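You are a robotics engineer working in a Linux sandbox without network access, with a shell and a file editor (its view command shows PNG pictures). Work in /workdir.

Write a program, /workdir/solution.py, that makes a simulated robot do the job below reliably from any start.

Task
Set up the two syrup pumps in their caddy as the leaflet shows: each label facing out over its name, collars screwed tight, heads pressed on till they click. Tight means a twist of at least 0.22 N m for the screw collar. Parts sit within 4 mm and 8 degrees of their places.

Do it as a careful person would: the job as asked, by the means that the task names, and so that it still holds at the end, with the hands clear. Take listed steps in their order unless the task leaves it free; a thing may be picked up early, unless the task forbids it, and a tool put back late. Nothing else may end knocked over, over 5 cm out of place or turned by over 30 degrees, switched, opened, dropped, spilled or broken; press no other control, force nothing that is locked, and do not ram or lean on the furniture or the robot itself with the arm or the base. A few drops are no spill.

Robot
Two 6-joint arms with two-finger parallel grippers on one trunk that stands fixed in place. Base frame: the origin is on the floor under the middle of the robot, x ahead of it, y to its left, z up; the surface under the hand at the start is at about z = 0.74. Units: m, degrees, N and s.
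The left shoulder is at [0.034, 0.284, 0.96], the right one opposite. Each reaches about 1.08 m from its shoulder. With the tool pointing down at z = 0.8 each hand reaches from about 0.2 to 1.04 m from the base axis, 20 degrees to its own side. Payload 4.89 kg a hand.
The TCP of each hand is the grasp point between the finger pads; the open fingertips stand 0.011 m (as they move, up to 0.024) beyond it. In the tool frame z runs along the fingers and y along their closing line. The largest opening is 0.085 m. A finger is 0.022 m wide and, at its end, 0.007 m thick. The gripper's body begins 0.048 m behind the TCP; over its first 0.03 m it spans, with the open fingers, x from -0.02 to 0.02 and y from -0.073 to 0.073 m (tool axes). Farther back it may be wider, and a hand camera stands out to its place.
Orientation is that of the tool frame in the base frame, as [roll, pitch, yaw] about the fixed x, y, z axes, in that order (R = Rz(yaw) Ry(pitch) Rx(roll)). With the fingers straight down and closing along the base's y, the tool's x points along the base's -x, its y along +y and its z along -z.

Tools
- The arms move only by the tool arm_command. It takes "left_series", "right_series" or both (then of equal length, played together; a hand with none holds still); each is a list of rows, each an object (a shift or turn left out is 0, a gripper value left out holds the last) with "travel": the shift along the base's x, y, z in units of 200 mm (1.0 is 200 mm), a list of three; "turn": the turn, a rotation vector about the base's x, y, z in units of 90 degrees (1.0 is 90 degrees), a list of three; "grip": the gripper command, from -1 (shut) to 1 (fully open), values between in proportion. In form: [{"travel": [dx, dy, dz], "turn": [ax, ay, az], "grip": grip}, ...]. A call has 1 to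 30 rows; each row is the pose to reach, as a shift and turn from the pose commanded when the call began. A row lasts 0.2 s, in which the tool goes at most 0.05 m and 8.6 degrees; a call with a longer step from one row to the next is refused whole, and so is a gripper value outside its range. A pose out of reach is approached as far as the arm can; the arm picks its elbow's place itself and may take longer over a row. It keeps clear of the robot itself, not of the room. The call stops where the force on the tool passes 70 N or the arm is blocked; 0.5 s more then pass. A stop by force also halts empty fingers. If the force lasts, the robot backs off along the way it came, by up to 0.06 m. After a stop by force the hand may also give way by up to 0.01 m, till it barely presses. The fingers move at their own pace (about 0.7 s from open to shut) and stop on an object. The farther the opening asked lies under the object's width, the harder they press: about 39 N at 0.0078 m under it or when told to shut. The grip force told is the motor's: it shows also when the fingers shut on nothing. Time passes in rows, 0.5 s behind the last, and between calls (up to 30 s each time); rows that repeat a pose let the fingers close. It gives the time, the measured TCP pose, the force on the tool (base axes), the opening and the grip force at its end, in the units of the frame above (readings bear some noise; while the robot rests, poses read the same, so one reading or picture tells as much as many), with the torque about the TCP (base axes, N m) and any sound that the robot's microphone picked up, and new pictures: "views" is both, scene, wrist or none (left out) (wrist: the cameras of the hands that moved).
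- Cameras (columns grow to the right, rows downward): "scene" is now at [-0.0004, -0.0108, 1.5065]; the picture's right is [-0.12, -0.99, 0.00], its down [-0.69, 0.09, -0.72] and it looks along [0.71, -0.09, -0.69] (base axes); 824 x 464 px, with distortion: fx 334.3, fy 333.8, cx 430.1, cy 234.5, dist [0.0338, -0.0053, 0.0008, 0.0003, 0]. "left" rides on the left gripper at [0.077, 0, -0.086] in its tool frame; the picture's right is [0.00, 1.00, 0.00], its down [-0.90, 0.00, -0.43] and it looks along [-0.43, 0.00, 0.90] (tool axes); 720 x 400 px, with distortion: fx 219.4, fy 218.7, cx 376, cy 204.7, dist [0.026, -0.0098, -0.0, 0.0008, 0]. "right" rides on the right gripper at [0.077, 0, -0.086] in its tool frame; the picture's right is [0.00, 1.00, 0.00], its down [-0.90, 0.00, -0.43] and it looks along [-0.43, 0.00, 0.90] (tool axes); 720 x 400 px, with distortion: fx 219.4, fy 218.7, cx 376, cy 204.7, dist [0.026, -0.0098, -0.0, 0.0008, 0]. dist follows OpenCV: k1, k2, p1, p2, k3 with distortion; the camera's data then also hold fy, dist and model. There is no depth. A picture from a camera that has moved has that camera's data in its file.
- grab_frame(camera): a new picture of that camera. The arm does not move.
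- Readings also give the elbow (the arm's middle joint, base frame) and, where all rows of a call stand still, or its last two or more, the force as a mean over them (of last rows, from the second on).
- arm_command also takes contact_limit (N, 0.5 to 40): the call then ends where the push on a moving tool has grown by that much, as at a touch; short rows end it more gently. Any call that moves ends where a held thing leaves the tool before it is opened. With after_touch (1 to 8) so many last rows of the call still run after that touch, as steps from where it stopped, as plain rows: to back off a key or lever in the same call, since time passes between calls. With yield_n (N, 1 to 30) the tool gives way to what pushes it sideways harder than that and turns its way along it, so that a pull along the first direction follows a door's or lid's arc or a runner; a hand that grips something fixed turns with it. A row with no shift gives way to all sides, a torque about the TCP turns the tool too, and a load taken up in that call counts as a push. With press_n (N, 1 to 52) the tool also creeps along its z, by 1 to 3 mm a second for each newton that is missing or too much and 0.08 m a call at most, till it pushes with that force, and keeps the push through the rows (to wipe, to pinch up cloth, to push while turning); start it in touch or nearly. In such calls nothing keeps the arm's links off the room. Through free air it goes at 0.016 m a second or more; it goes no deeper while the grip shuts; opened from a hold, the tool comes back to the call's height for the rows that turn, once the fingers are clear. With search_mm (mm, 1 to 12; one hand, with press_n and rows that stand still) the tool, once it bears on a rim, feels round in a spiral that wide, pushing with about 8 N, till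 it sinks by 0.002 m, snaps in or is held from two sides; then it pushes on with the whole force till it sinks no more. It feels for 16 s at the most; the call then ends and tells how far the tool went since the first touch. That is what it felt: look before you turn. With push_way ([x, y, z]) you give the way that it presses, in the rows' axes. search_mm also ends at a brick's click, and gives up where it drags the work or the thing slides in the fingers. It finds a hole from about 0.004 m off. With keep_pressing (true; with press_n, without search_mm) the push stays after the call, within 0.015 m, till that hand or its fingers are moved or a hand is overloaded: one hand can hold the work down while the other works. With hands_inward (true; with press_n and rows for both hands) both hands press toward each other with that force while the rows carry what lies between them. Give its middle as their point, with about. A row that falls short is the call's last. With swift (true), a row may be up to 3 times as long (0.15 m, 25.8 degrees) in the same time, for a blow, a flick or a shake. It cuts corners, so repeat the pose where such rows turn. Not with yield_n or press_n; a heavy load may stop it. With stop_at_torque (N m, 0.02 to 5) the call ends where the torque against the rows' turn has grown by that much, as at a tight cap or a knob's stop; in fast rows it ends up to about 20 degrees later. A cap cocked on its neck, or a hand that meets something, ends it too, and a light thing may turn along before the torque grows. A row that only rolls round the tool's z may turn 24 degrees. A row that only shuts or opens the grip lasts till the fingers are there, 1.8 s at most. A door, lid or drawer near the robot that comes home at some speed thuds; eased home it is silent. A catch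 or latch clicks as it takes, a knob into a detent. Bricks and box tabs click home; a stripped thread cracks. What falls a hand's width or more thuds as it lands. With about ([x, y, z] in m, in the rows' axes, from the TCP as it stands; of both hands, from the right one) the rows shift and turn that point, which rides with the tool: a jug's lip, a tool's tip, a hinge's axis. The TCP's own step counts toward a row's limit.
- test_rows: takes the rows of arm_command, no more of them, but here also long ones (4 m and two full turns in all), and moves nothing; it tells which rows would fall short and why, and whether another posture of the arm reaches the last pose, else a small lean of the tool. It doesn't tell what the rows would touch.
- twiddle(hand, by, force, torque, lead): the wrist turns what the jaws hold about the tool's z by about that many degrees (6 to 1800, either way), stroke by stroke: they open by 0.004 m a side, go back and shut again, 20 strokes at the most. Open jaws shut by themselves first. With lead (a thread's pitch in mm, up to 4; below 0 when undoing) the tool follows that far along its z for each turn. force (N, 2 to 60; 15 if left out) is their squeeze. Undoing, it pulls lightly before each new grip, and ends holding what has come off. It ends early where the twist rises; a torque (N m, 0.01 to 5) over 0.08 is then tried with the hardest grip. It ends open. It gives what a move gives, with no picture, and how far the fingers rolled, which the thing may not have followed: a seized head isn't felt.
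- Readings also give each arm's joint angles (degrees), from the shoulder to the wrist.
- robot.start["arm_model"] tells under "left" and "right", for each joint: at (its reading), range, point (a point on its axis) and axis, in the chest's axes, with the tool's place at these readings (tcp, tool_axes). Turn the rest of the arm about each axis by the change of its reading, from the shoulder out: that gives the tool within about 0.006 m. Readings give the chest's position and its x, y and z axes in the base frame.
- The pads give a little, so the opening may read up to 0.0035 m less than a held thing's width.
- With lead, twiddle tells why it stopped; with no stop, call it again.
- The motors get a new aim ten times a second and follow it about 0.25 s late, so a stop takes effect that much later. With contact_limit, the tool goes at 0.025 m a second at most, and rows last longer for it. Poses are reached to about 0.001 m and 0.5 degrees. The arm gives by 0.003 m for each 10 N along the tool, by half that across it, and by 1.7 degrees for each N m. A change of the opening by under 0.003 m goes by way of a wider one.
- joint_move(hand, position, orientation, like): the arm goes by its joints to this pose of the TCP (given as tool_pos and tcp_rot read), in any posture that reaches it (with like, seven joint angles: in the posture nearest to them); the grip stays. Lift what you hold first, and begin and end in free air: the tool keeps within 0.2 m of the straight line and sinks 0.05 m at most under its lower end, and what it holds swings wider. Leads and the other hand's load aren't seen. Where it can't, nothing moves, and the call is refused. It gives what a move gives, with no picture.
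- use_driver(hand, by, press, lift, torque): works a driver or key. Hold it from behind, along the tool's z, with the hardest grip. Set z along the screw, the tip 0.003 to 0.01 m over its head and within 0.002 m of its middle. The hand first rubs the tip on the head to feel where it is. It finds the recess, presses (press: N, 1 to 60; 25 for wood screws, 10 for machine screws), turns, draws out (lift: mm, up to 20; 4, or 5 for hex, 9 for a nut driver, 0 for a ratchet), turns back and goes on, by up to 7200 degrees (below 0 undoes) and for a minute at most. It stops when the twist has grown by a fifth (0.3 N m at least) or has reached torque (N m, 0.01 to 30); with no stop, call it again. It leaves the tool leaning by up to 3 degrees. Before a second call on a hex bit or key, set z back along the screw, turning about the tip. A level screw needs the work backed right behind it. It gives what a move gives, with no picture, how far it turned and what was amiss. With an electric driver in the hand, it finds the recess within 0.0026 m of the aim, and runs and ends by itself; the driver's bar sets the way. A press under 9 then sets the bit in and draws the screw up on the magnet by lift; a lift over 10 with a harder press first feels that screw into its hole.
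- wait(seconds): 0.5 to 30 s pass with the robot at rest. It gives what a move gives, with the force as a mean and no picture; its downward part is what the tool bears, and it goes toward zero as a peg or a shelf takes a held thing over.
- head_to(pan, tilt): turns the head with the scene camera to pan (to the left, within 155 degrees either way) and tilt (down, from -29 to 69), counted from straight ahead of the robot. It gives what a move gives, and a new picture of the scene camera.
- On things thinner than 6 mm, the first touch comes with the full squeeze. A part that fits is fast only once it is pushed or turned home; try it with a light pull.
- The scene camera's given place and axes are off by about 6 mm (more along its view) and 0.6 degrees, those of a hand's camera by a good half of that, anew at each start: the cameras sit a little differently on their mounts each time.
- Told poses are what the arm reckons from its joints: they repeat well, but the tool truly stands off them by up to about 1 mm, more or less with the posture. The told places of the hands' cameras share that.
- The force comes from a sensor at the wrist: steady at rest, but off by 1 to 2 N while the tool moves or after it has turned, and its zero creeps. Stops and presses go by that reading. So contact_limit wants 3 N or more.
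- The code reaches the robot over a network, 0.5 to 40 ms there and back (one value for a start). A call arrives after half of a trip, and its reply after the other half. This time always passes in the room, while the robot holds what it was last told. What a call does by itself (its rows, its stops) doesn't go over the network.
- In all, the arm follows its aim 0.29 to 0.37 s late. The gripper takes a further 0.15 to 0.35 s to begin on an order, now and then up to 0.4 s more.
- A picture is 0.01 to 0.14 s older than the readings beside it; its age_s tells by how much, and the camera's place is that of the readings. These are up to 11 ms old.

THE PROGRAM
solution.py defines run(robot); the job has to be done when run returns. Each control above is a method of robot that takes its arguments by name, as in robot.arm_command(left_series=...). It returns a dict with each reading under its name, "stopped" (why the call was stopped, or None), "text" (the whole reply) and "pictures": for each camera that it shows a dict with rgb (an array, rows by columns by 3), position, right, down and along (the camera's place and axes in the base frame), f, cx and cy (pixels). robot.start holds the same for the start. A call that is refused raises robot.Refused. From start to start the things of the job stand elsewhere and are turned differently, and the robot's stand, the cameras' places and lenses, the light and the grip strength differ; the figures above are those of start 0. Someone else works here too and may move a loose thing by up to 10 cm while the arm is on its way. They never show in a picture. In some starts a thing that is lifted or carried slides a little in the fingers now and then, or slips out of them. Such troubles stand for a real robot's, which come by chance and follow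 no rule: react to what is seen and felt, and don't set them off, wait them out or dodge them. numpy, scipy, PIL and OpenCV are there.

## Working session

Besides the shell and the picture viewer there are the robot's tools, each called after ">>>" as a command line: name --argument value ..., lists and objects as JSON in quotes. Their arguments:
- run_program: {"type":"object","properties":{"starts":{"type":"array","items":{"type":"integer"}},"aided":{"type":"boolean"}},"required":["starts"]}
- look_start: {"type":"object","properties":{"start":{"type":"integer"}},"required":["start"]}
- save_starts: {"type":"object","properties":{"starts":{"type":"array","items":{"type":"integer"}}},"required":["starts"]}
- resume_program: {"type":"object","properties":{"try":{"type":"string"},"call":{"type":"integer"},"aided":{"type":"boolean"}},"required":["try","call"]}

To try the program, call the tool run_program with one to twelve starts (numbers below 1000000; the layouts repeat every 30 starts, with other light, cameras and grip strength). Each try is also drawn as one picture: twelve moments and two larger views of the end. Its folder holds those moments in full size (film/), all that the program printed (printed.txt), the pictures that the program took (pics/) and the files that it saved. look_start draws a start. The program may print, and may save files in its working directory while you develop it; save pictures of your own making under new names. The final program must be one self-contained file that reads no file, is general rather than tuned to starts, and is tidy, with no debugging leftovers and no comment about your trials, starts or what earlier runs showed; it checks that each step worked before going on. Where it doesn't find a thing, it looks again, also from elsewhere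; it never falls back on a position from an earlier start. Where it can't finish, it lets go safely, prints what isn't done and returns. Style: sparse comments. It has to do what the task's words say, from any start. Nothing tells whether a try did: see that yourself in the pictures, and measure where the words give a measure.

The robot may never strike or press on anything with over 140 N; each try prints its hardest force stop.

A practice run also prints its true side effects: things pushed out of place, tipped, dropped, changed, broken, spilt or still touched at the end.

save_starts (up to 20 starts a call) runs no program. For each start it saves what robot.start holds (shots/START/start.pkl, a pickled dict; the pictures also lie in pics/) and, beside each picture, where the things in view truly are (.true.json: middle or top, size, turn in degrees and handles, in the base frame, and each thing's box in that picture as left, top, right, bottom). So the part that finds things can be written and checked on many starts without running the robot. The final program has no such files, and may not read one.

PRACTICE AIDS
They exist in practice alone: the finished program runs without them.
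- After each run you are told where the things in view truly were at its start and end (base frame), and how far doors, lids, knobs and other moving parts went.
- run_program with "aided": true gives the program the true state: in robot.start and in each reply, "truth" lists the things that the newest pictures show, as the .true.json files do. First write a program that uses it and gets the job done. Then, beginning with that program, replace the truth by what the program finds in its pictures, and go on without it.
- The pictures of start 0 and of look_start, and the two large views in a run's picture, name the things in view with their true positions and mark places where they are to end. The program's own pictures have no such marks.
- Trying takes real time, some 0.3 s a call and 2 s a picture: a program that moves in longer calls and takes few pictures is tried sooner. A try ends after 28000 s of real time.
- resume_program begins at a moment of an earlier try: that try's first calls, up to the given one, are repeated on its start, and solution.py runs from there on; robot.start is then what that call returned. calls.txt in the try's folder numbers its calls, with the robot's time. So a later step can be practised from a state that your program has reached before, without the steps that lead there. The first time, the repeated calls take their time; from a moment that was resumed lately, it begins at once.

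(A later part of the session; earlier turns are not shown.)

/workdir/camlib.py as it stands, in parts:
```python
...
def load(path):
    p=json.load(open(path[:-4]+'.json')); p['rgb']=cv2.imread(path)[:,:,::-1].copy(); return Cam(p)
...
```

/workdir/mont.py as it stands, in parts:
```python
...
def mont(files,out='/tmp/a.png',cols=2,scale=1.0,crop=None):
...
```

```bash
cd /workdir && ls && cat src/a_geometry.py && cat src/dev_log.py && cat survey_exp.py
```

```text
camlib.py
explib.py
grip_fit.npz
grip_fit.py
mont.py
old
pics
runs
shots
solution.py
src
start0
survey_exp.py
tr.py
"""Sets up two syrup pumps in their caddy, in the order of the leaflet."""
import itertools

import cv2
import numpy as np
from scipy import ndimage
from scipy.spatial.transform import Rotation

TABLE = 0.74
X, Y, Z = np.eye(3)
HANDS = ("right", "left")
SIDE = {"right": -1.0, "left": 1.0}


class Trouble(Exception):
    """A step did not work."""


# ---------------------------------------------------------------- geometry

def norm(v):
    return np.linalg.norm(v, axis=-1)


def unit(v):
    return v / np.maximum(norm(v), 1e-12)[..., None]


def wrap(degrees):
    return (degrees + 180.0) % 360.0 - 180.0


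def shift(offset):
    pose = np.eye(4)
    pose[:3, 3] = offset
    return pose


def spin(rotvec):
    """Pose turned by a rotation vector in degrees."""
    pose = np.eye(4)
    pose[:3, :3] = cv2.Rodrigues(np.radians(np.asarray(rotvec, float)))[0]
    return pose


def spin_about(point, rotvec):
    return shift(point) @ spin(rotvec) @ shift(-np.asarray(point))


def on_table(x, y, yaw):
    return shift([x, y, TABLE]) @ spin(Z * yaw)


def inv(pose):
    return np.linalg.inv(pose)


def carry(pose, points):
    return np.asarray(points) @ pose[:3, :3].T + pose[:3, 3]


def turn_between(a, b):
    return Rotation.from_matrix(b[:3, :3] @ a[:3, :3].T).as_rotvec(degrees=True)


def apart(a, b):
    return norm(a[:3, 3] - b[:3, 3])


def yaw_of(pose):
    return np.degrees(np.arctan2(pose[1, 0], pose[0, 0]))


def tilt_of(pose):
    return np.degrees(np.arccos(np.clip(pose[2, 2], -1, 1)))


def blend(a, b, share):
    pose = spin(turn_between(a, b) * share) @ a
    pose[:3, 3] = a[:3, 3] + (b[:3, 3] - a[:3, 3]) * share
    return pose


def line(a, b, step=0.04, degrees=8.0):
    count = int(max(1, np.ceil(apart(a, b) / step), np.ceil(norm(turn_between(a, b)) / degrees)))
    return [blend(a, b, (k + 1) / count) for k in range(count)]


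DOWN = spin(Y * 180)


def pointing(yaw, tilt=0.0, roll=0.0):
    """Tool turned down; a positive tilt lowers its camera."""
    return spin(Z * yaw) @ spin(X * roll) @ spin(-Y * tilt) @ DOWN


# ---------------------------------------------------------------- the arms

MOUNT = np.array([0.06, -0.42, 0.96])
UPPER_ARM, FOREARM, OFFSET, WRIST, TOOL = 0.425, 0.392, 0.134, 0.1, 0.242
JOINT_LOW = np.array([-70, -40, 12, -45, 15, -170])
JOINT_HIGH = np.array([70, 105, 150, 260, 165, 170])
FULL_OPENING = 0.085


def mirror(hand):
    return np.array([1.0, -SIDE[hand], 1.0])


def distance_from(hand, point):
    return norm((np.asarray(point) - MOUNT * mirror(hand))[..., :2])


def solve_arm(hand, poses):
    """Joint angles (NaN out of reach) and the corner points of the arm, from the wrist inward."""
    flip = mirror(hand)
    poses = np.asarray(poses).reshape(-1, 4, 4)
    tool_x, tool_z = poses[:, :3, 0] * flip, poses[:, :3, 2] * flip
    wrist = poses[:, :3, 3] * flip - TOOL * tool_z - MOUNT
    with np.errstate(invalid="ignore"):
        q1 = np.arctan2(wrist[:, 1], wrist[:, 0]) - np.arcsin(OFFSET / norm(wrist[:, :2]))
        out = np.stack([np.cos(q1), np.sin(q1), 0 * q1], 1)
        across = np.cross(Z, out)
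        pitch = np.arctan2(-(tool_z * out).sum(1), -tool_z[:, 2])
        link = out * np.cos(pitch)[:, None] - Z * np.sin(pitch)[:, None]
        end = wrist - WRIST * link - OFFSET * across
        q3 = np.arccos(((end ** 2).sum(1) - UPPER_ARM ** 2 - FOREARM ** 2) / (2 * UPPER_ARM * FOREARM))
        q2 = (np.arctan2((end * out).sum(1), end[:, 2])
              - np.arctan2(FOREARM * np.sin(q3), UPPER_ARM + FOREARM * np.cos(q3)))
        q5 = np.arccos((tool_z * across).sum(1))
        q6 = np.arctan2(-(np.cross(tool_z, link) * tool_x).sum(1), -(link * tool_x).sum(1))
        joints = np.degrees(np.stack([q1, q2, q3, q2 + q3 - pitch, q5, q6], 1))
        joints[~((joints >= JOINT_LOW) & (joints <= JOINT_HIGH)).all(1)] = np.nan
    elbow = UPPER_ARM * (out * np.sin(q2)[:, None] + Z * np.cos(q2)[:, None])
    corners = np.stack([wrist, wrist - WRIST * link, end, elbow], 1)
    return joints, (corners + MOUNT) * flip


def fingertip(opening):
    """How far the fingertips stand beyond the TCP."""
    return np.sqrt(0.0571 ** 2 - (opening / 2 - 0.005) ** 2) - 0.032


class Logged:
    """Development only: records every call."""
    def __init__(self, robot):
        import pickle
        self.robot, self.start, self.Refused, self.n = robot, robot.start, robot.Refused, 0
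        self.out = open("log.pkl", "wb"); self.pickle = pickle
        self.note("start", {}, robot.start)

    def note(self, name, args, reply):
        reply = dict(reply)
        reply["pictures"] = {k: dict(p, rgb=cv2.imencode(".png", p["rgb"])[1]) for k, p in (reply.get("pictures") or {}).items()}
        self.pickle.dump((name, args, reply), self.out); self.out.flush()

    def __getattr__(self, name):
        def call(**args):
            reply = getattr(self.robot, name)(**args)
            self.n += 1
            self.note(name, args, reply)
            return reply
        return call

SURVEY = ((0.56, 0.33, 0, 0), (0.56, 0.09, 0, 0), (0.66, 0.02, 75, 0), (0.82, 0.05, 0, 8),
          (0.88, 0.10, 150, 24), (0.90, 0.36, 90, 18), (0.80, 0.34, 0, 4))


def survey_pose(hand, x, y, yaw, lean):
    place = np.array([x, y * SIDE[hand], 1.01])
    out = unit((place - MOUNT * mirror(hand)) * [1, 1, 0])
    return shift(place) @ spin(np.cross(out, Z) * lean) @ pointing(-SIDE[hand] * yaw)


def run(robot):
    robot = Logged(robot)
    last = robot.start
    def pose(h):
        T = shift(last[h + "_tool_pos"]); T[:3, :3] = Rotation.from_euler("xyz", last[h + "_tcp_rot"], degrees=True).as_matrix(); return T
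    def go(h, T, **kw):
        nonlocal last
        a = pose(h); P = line(a, T) + [T]
        last = robot.arm_command(**{h + "_series": [dict(travel=list((p[:3, 3] - a[:3, 3]) / .2), turn=list(turn_between(a, p) / 90)) for p in P]}, **kw)
        if last["stopped"] or "reach" in last["text"]: print(last["text"])
    park = lambda h: shift([0.42, SIDE[h] * 0.55, 1.1]) @ DOWN
    go("left", park("left"))
    for h in HANDS:
        for s in SURVEY:
            go(h, survey_pose(h, *s), views="wrist")
        go(h, park(h))
    robot.grab_frame(camera="scene")
```

```bash
cd /workdir && cat camlib.py mont.py tr.py explib.py grip_fit.py; ls runs runs/011_start0 runs/011_start0/pics
```

```text
import numpy as np, cv2, json, pickle
class Cam:
    def __init__(s,p):
        s.rgb=p.get('rgb'); s.t=np.array(p['position'],float); R=np.array([p['right'],p['down'],p['along']],float).T
        u,_,v=np.linalg.svd(R); s.R=u@v
        s.K=np.array([[p['f'],0,p['cx']],[0,p.get('fy',p['f']),p['cy']],[0,0,1.]]); s.d=np.array(p.get('dist',np.zeros(5)),float)
    def proj(s,P):
        q=(np.asarray(P,float).reshape(-1,3)-s.t)@s.R
        return cv2.projectPoints(q,np.zeros(3),np.zeros(3),s.K,s.d)[0].reshape(-1,2)
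    def ray(s,uv):
        n=cv2.undistortPoints(np.array(uv,float).reshape(-1,1,2),s.K,s.d).reshape(-1,2)
        d=np.c_[n,np.ones(len(n))]@s.R.T; return d/np.linalg.norm(d,axis=1,keepdims=True)
    def onz(s,uv,z):
        d=s.ray(uv); return s.t+d*((z-s.t[2])/d[:,2])[:,None]
def load(path):
    p=json.load(open(path[:-4]+'.json')); p['rgb']=cv2.imread(path)[:,:,::-1].copy(); return Cam(p)
def ortho(c,o,u,v,su,sv,res=0.00025,grid=True):
    o,u,v=map(lambda a:np.array(a,float),(o,u,v))
    a=np.arange(-su,su,res); b=np.arange(sv,-sv,-res)
    P=o+a[None,:,None]*u+b[:,None,None]*v
    q=(P-c.t)@c.R; x=q[...,0]/q[...,2]; y=q[...,1]/q[...,2]; r2=x*x+y*y; k1,k2,p1,p2,k3=c.d
    g=1+k1*r2+k2*r2*r2
    U=c.K[0,0]*(x*g+2*p1*x*y+p2*(r2+2*x*x))+c.K[0,2]; V=c.K[1,1]*(y*g+p1*(r2+2*y*y)+2*p2*x*y)+c.K[1,2]
    im=cv2.remap(c.rgb[:,:,::-1].copy(),U.astype(np.float32),V.astype(np.float32),cv2.INTER_CUBIC)
    if grid:
        for i in range(-int(su*100),int(su*100)+1):
            X=int(round((i/100+su)/res)); cv2.putText(im,str(i*10),(X-8,10),0,.33,(0,0,255))
            for j in range(-int(sv*100),int(sv*100)+1):
                Y=int(round((sv-j/100)/res)); cv2.circle(im,(X,Y),1,(0,0,255),-1)
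                if i==0: cv2.putText(im,str(j*10),(0,Y+3),0,.33,(0,0,255))
    return im
def ax(a): a=np.radians(a); return np.array([np.cos(a),np.sin(a),0]),np.array([-np.sin(a),np.cos(a),0])
import sys, cv2, numpy as np
def mont(files,out='/tmp/a.png',cols=2,scale=1.0,crop=None):
    T=[]
    for f in files:
        im=cv2.imread(f) if isinstance(f,str) else f
        if crop: im=im[crop[1]:crop[3],crop[0]:crop[2]]
        im=cv2.resize(im,None,fx=scale,fy=scale,interpolation=cv2.INTER_CUBIC if scale>1 else cv2.INTER_AREA)
        if isinstance(f,str): cv2.putText(im,f.split('/')[-1][:-4],(3,14),0,.5,(0,255,255))
        T.append(im)
    h=max(t.shape[0] for t in T); w=max(t.shape[1] for t in T)
    W=np.zeros((h*((len(T)+cols-1)//cols),w*cols,3),np.uint8)
    for i,t in enumerate(T): W[i//cols*h:i//cols*h+t.shape[0],i%cols*w:i%cols*w+t.shape[1]]=t
    cv2.imwrite(out,W)
import json
def truth(i):
    d={}
    for c in ['scene','left','right']:
        for t in json.load(open(f'/workdir/shots/{i}/pics/000_{c}.true.json'))['things']:
            t.pop('box',0); d[(t['name'],tuple(t.get('centre',t.get('top',[]))))]=t
    return [d[k] for k in sorted(d)]
import numpy as np, json
from scipy.spatial.transform import Rotation as Rot
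CAM_T=np.array([0.077,0,-0.086]); CAM_R=np.array([[0,1,0],[-.9026,0,-.4305],[-.4305,0,.9026]]).T
def down(yaw=0,tilt=0):
    return (Rot.from_euler('z',yaw,degrees=True)*Rot.from_euler('y',-tilt,degrees=True)).as_matrix()@np.diag([-1.,1,-1])
class X:
    def __init__(s,robot): s.r=robot; s.last=robot.start
    def pose(s,h): return np.array(s.last[h+'_tool_pos']),Rot.from_euler('xyz',s.last[h+'_tcp_rot'],degrees=True).as_matrix()
    def go(s,h,p,R=None,grip=None,step=0.045,**kw):
        p0,R0=s.pose(h); R=R0 if R is None else R
        d=np.array(p)-p0; w=Rot.from_matrix(R@R0.T).as_rotvec(degrees=True)
        n=int(max(1,np.ceil(np.linalg.norm(d)/step),np.ceil(np.linalg.norm(w)/8)))
        n=min(n,30)
        rows=[dict(travel=list(d*k/n/0.2),turn=list(w*k/n/90)) for k in range(1,n+1)]
        if grip is not None:
            for r in rows: r['grip']=grip
        s.last=s.r.arm_command(**{h+'_series':rows},**kw)
        if s.last['stopped']: print('STOP',s.last['stopped'])
        return s.last
    def look(s,h,target,dist,yaw,tilt,**kw):
        R=down(yaw,tilt); c=np.array(target)-R@CAM_R[:,2]*dist
        p=c-R@CAM_T
        r=s.go(h,p,R,views='wrist',**kw); print('look',np.round(p,3),r[h+'_tool_pos'],r[h+'_joint angles']); return r
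    def grip(s,h,w,**kw):
        g=float(np.clip(w/0.0425-1,-1,1))
        s.last=s.r.arm_command(**{h+'_series':[dict(grip=g)]*3},**kw); s.say(h,'grip'); return s.last
    def say(s,h,tag):
        r=s.last; extra=[l for l in r['text'].split('\n') if not l.startswith(('left_','right_','chest','head pan','clock')) and 'joints allow' not in l]
        print(tag,r['clock'],r[h+'_tool_pos'],r[h+'_tcp_rot'],'F',r[h+'_force'],'T',r[h+'_wrist_torque'],'gap',r[h+'_finger_gap'],r[h+'_finger_force'],extra)
    def tru(s,*names):
        r=s.r.grab_frame(camera='scene')
        for t in r.get('truth',[]):
            if any(n in t['name'] for n in names): print('   TRUE',t['name'],t['centre'],t.get('yaw'),t.get('tilt'),t.get('foot_top_z'))
def ax(a): a=np.radians(a); return np.array([np.cos(a),np.sin(a),0]),np.array([-np.sin(a),np.cos(a),0])
Z=np.array([0,0,1.])
from camlib import *
import glob, itertools
from scipy.optimize import least_squares
from scipy.spatial.transform import Rotation as Rot
from scipy.ndimage import map_coordinates
import scipy.sparse as sp
# nominal mount from the data
Ts=[];Rs=[];imgs=[]
N=len(glob.glob('shots/*'))
for f in sorted(glob.glob('shots/*/start.pkl'),key=lambda s:int(s.split('/')[1])):
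    s=pickle.load(open(f,'rb'))
    for h in('right','left'):
        R=Rot.from_euler('xyz',s[h+'_tcp_rot'],degrees=True).as_matrix(); c=Cam(s['pictures'][h])
        Ts.append(R.T@(c.t-s[h+'_tool_pos'])); Rs.append(R.T@c.R); imgs.append(c.rgb)
T0=np.mean(Ts,0); R0=Rot.from_matrix(Rs).mean().as_matrix(); print(T0,np.std(Ts,0),R0,np.degrees(np.arcsin(-R0[0,2])))
K,D=c.K,c.d
def proj(P,x):
    q=((P-T0)@R0-x[:3])@Rot.from_rotvec(x[3:6]).as_matrix()
    a=q[...,0]/q[...,2]; b=q[...,1]/q[...,2]; r2=a*a+b*b; g=1+D[0]*r2+D[1]*r2*r2
    return np.stack([K[0,0]*(a*g+2*D[2]*a*b+D[3]*(r2+2*a*a))+K[0,2],K[1,1]*(b*g+D[2]*(r2+2*b*b)+2*D[3]*a*b)+K[1,2]],-1)
seg=[((458.5,239),(468,239),.011),((452.3,261),(455.3,242),None),((476,319),(453.5,270),-.011),((492,258.5),(511,285.5),.0075),((467,366),(483.5,328),.0195),((529.5,360),(523,390),.0195),((559,391),(545.5,363),-.0135),((604,322),(662,390),.0135),((410,344),(428,344),.03),((386,349.3),(404,344.7),.03),((541,305.3),(557,309.2),.0075)]
x0=np.array([-.0012,0,-.004,0,0,0,0])
def back(uv,xx):
    n=cv2.undistortPoints(np.array(uv,float).reshape(1,1,2),K,D)[0,0]; d=R0@np.r_[n,1]; o=T0+R0@x0[:3]
    return o+d*((xx-o[0])/d[0] if xx is not None else (.0426-o[1])/d[1])
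S=np.array([[back(a,x),back(b,x)] for a,b,x in seg]); print(np.round(S*1000,1).reshape(-1,6))
n=7; w=np.linspace(0,1,n)[None,:,None]
def pts(S):
    S2=np.concatenate([S,S[:,::-1]*[1,-1,1]]); return S2[:,:1]*(1-w)+S2[:,1:]*w
def normals(U):
    t=U[:,-1]-U[:,0]; t/=np.linalg.norm(t,axis=1,keepdims=True); return np.repeat(np.c_[t[:,1],-t[:,0]][:,None],n,1)
def samp(g,U): return map_coordinates(g,[U[...,1],U[...,0]],order=1,mode='nearest')
def measure(g,U,Nn,r):
    s=np.arange(-r-1,r+1.01,.25); p=samp(g,U[...,None,:]+Nn[...,None,:]*s[:,None])
    d=p[...,8:]-p[...,:-8]; s=s[4:-4]
    dk=d*(p[...,:-8]<95)
    k=dk.argmax(-1); W=np.clip(d-0.5*np.take_along_axis(d,k[...,None],-1),0,None)*(np.abs(s-s[k][...,None])<1.6)
    off=(W*s).sum(-1)/(W.sum(-1)+1e-9); ok=(dk.max(-1)>15)&(U[...,1]<396)&(np.abs(s[k])<r-.4)
    return U+Nn*off[...,None],ok
def fit(g,S,x=None):
    P=pts(S)
    if x is None:
        b=cv2.GaussianBlur(np.clip(g,45,90),(0,0),2.); Nn=normals(proj(P,np.zeros(6))); best=-1e9
        for t in itertools.product(np.arange(-7,7.1,1),np.arange(-7,7.1,1),np.arange(-12,12.1,1.5)):
            y=np.r_[np.array(t)/1000,0,0,0,0]; U=proj(P[:,1::2],y); sc=(samp(b,U+2.5*Nn[:,1::2])-samp(b,U-2.5*Nn[:,1::2])).sum()
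            if sc>best: best,x=sc,y
    for r in(5,3.5,3):
        U=proj(P,x); Nn=normals(U); Q,ok=measure(g,U,Nn,r)
        x=least_squares(lambda y:(((proj(P,y)-Q)*Nn).sum(-1)+y[6]*100)[ok],x,loss='cauchy',f_scale=.25,x_scale=.001).x
    e=(((proj(P,x)-Q)*Nn).sum(-1)+x[6]*100)
    return x,Q,Nn,ok,e
if __name__=='__main__':
    G=[cv2.cvtColor(i,cv2.COLOR_RGB2GRAY).astype(np.float32) for i in imgs]
    X=[None]*len(G)
    for it in range(3):
        F=[fit(g,S,x) for g,x in zip(G,X)]; X=np.array([f[0] for f in F])
        print(it,np.round([np.median(np.abs(f[4][f[3]])) for f in F][:20],2))
        S1=S.copy(); dirs=S1[:,1]-S1[:,0]; dirs/=np.linalg.norm(dirs,axis=1,keepdims=True)
        def res(z):
            S=z[:S1.size].reshape(S1.shape); X=z[S1.size:].reshape(-1,7); P=pts(S)
            r=[((((proj(P,x)-f[1])*f[2]).sum(-1)+x[6]*100)*f[3]).ravel() for x,f in zip(X,F)]
            r=np.concatenate(r)/.2; r=np.sign(r)*np.sqrt(np.log1p(r*r/2)*2)
            return np.r_[r,(X/[.002,.002,.003,.0035,.0035,.0035,.003]).ravel()*2,((S-S1)*dirs[:,None]).sum(-1).ravel()/1e-4,(S[1:3,:,1].mean()-.04265)/2e-5]
        z=np.r_[S.ravel(),X.ravel()]; m=len(res(z)); J=sp.lil_matrix((m,len(z))); J[:,:S.size]=1; k=F[0][3].size
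        for i in range(len(X)): J[i*k:(i+1)*k,S.size+7*i:S.size+7*i+7]=1; J[len(X)*k+7*i:len(X)*k+7*i+7,S.size+7*i:S.size+7*i+7]=1
        from scipy.optimize._numdiff import approx_derivative
        for _ in range(12):
            A=approx_derivative(res,z,method='2-point',abs_step=1e-7,sparsity=J); H=(A.T@A).toarray(); z=z-np.linalg.solve(H+1e-9*np.diag(np.diag(H))+np.eye(len(z))*1e4,A.T@res(z))*.7
        S=z[:S.size].reshape(S.shape); X=z[S.size:].reshape(-1,7)
    print(np.round(S*1000,2).reshape(-1,6)); print(X.mean(0)*1000,X.std(0)*1000); print(np.round(X[:6]*1000,2))
    print(np.round([np.median(np.abs(f[4][f[3]])) for f in F],2))
    np.savez('grip_fit.npz',S=S,X=X)
runs:
003_start0
004_start0
005_start0
006_start0
007_start0
008_start0
009_start25
010_start0
011_start0
011_start1
011_start10
011_start11
011_start2
011_start3
011_start4
011_start5
011_start6
011_start7
011_start8
011_start9

runs/011_start0:
calls.txt
film
film.png
log.pkl
pics
printed.txt
solution.py

runs/011_start0/pics:
000_left.json
000_left.png
000_right.json
000_right.png
000_scene.json
000_scene.png
002_right.json
002_right.png
003_right.json
003_right.png
005_right.json
005_right.png
006_right.json
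006_right.png
008_right.json
008_right.png
009_right.json
009_right.png
011_right.json
011_right.png
014_left.json
014_left.png
015_left.json
015_left.png
016_left.json
016_left.png
018_left.json
018_left.png
019_left.json
019_left.png
021_left.json
021_left.png
022_left.json
022_left.png
025_scene.json
025_scene.png
```

```bash
cd /workdir && cat > logs.py <<'E'
import pickle, cv2, numpy as np
def read(path, decode=True):
    out=[]
    with open(path if path.endswith('.pkl') else path+'/log.pkl','rb') as f:
        while True:
            try: n,a,r=pickle.load(f)
            except (EOFError,pickle.UnpicklingError): break
            if decode:
                for p in (r.get('pictures') or {}).values(): p['rgb']=cv2.imdecode(p['rgb'],1)
            out.append((n,a,r))
    return out
E
python -c "
from logs import *; from mont import *
L=read('runs/011_start2')
ims=[p['rgb'][:,:,::-1] for n,a,r in L[1:] for k,p in r['pictures'].items() if k!='scene']
mont(ims[:8],'/tmp/a.png',2); mont(ims[8:]+[cv2.resize(L[-1][2]['pictures']['scene']['rgb'][:,:,::-1],(720,400))],'/tmp/b.png',2)
print(L[-1][2]['truth'])
print({k:v for k,v in L[2][2]['pictures']['right'].items() if k!='rgb'}, L[2][2]['right_tool_pos'], L[2][2]['right_tcp_rot'])
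"
```

```text
[{'name': 'syrup caddy', 'centre': [0.837, -0.023, 0.762], 'size': [0.184, 0.138, 0.045], 'yaw': 38.0, 'tilt': 0, 'foot_top_z': [0.74, 0.785]}, {'name': 'drip catcher', 'centre': [0.623, -0.038, 0.748], 'size': [0.16, 0.054, 0.017], 'yaw': -83.0, 'tilt': 0, 'foot_top_z': [0.74, 0.757]}, {'name': 'lime syrup bottle', 'centre': [0.85, -0.23, 0.806], 'size': [0.056, 0.056, 0.132], 'yaw': -11.0, 'tilt': 0, 'foot_top_z': [0.74, 0.872]}, {'name': 'pump barrel', 'centre': [0.61, 0.096, 0.761], 'size': [0.03, 0.03, 0.134], 'yaw': 171.0, 'tilt': 90, 'foot_top_z': [0.746, 0.777]}, {'name': 'pump plunger', 'centre': [0.71, 0.189, 0.792], 'size': [0.014, 0.014, 0.092], 'yaw': -86.0, 'tilt': 0, 'foot_top_z': [0.746, 0.838]}, {'name': 'mango syrup bottle', 'centre': [0.84, -0.375, 0.806], 'size': [0.056, 0.056, 0.132], 'yaw': -175.0, 'tilt': 0, 'foot_top_z': [0.74, 0.872]}, {'name': 'pump barrel', 'centre': [0.537, 0.127, 0.75], 'size': [0.03, 0.03, 0.134], 'yaw': -15.0, 'tilt': 84, 'foot_top_z': [0.722, 0.778]}, {'name': 'pump plunger', 'centre': [0.648, 0.185, 0.792], 'size': [0.014, 0.014, 0.092], 'yaw': -86.0, 'tilt': 0, 'foot_top_z': [0.746, 0.838]}, {'name': 'screw collar', 'centre': [0.681, -0.18, 0.756], 'size': [0.04, 0.04, 0.033], 'yaw': 120.0, 'tilt': 0, 'foot_top_z': [0.74, 0.773]}, {'name': 'pump head', 'centre': [0.943, -0.297, 0.752], 'size': [0.03, 0.076, 0.024], 'yaw': -179.0, 'tilt': 0, 'foot_top_z': [0.74, 0.764]}, {'name': 'screw collar', 'centre': [0.647, -0.316, 0.756], 'size': [0.04, 0.04, 0.033], 'yaw': -78.0, 'tilt': 0, 'foot_top_z': [0.74, 0.773]}, {'name': 'pump head', 'centre': [0.572, -0.302, 0.752], 'size': [0.03, 0.076, 0.024], 'yaw': 145.0, 'tilt': 0, 'foot_top_z': [0.74, 0.764]}, {'name': 'coffee press', 'centre': [0.605, -0.525, 0.757],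 'size': [0.048, 0.048, 0.035], 'yaw': -90.0, 'tilt': 0, 'foot_top_z': [0.74, 0.775]}, {'name': 'brown carton back bottom flap', 'centre': [0.606, 0.6, 0.751], 'handles': [[0.579, 0.568, 0.751]], 'moves': 'turns', 'axis': [0.0, -1.0, 0.0], 'pivot': [0.642, 0.6, 0.751], 'now': 0.0, 'shut_open': [90.0, 0.0]}, {'name': 'brown carton right bottom flap', 'centre': [0.61, 0.57, 0.744], 'handles': [[0.583, 0.592, 0.743]], 'moves': 'turns', 'axis': [0.0, 1.0, -0.03], 'pivot': [0.646, 0.57, 0.744], 'now': -0.0, 'shut_open': [90.0, 0.0]}, {'name': 'red filter lid', 'centre': [0.61, -0.62, 0.753], 'size': [0.06, 0.06, 0.027], 'yaw': -90.0, 'tilt': 0, 'foot_top_z': [0.74, 0.767]}]
{'position': array([ 0.4831, -0.3297,  1.0962]), 'right': array([-0.0026,  1.    , -0.0014]), 'down': array([0.9025, 0.0029, 0.4307]), 'along': array([ 4.307e-01, -1.000e-04, -9.025e-01]), 'f': 219.4, 'cx': 376.0, 'cy': 204.7, 'fy': 218.7, 'dist': array([ 0.026 , -0.0098, -0.    ,  0.0008,  0.    ]), 'model': 'radial', 'age_s': 0.047} [0.5602, -0.3302, 1.0105] [180.0, 0.0, -180.0]
```

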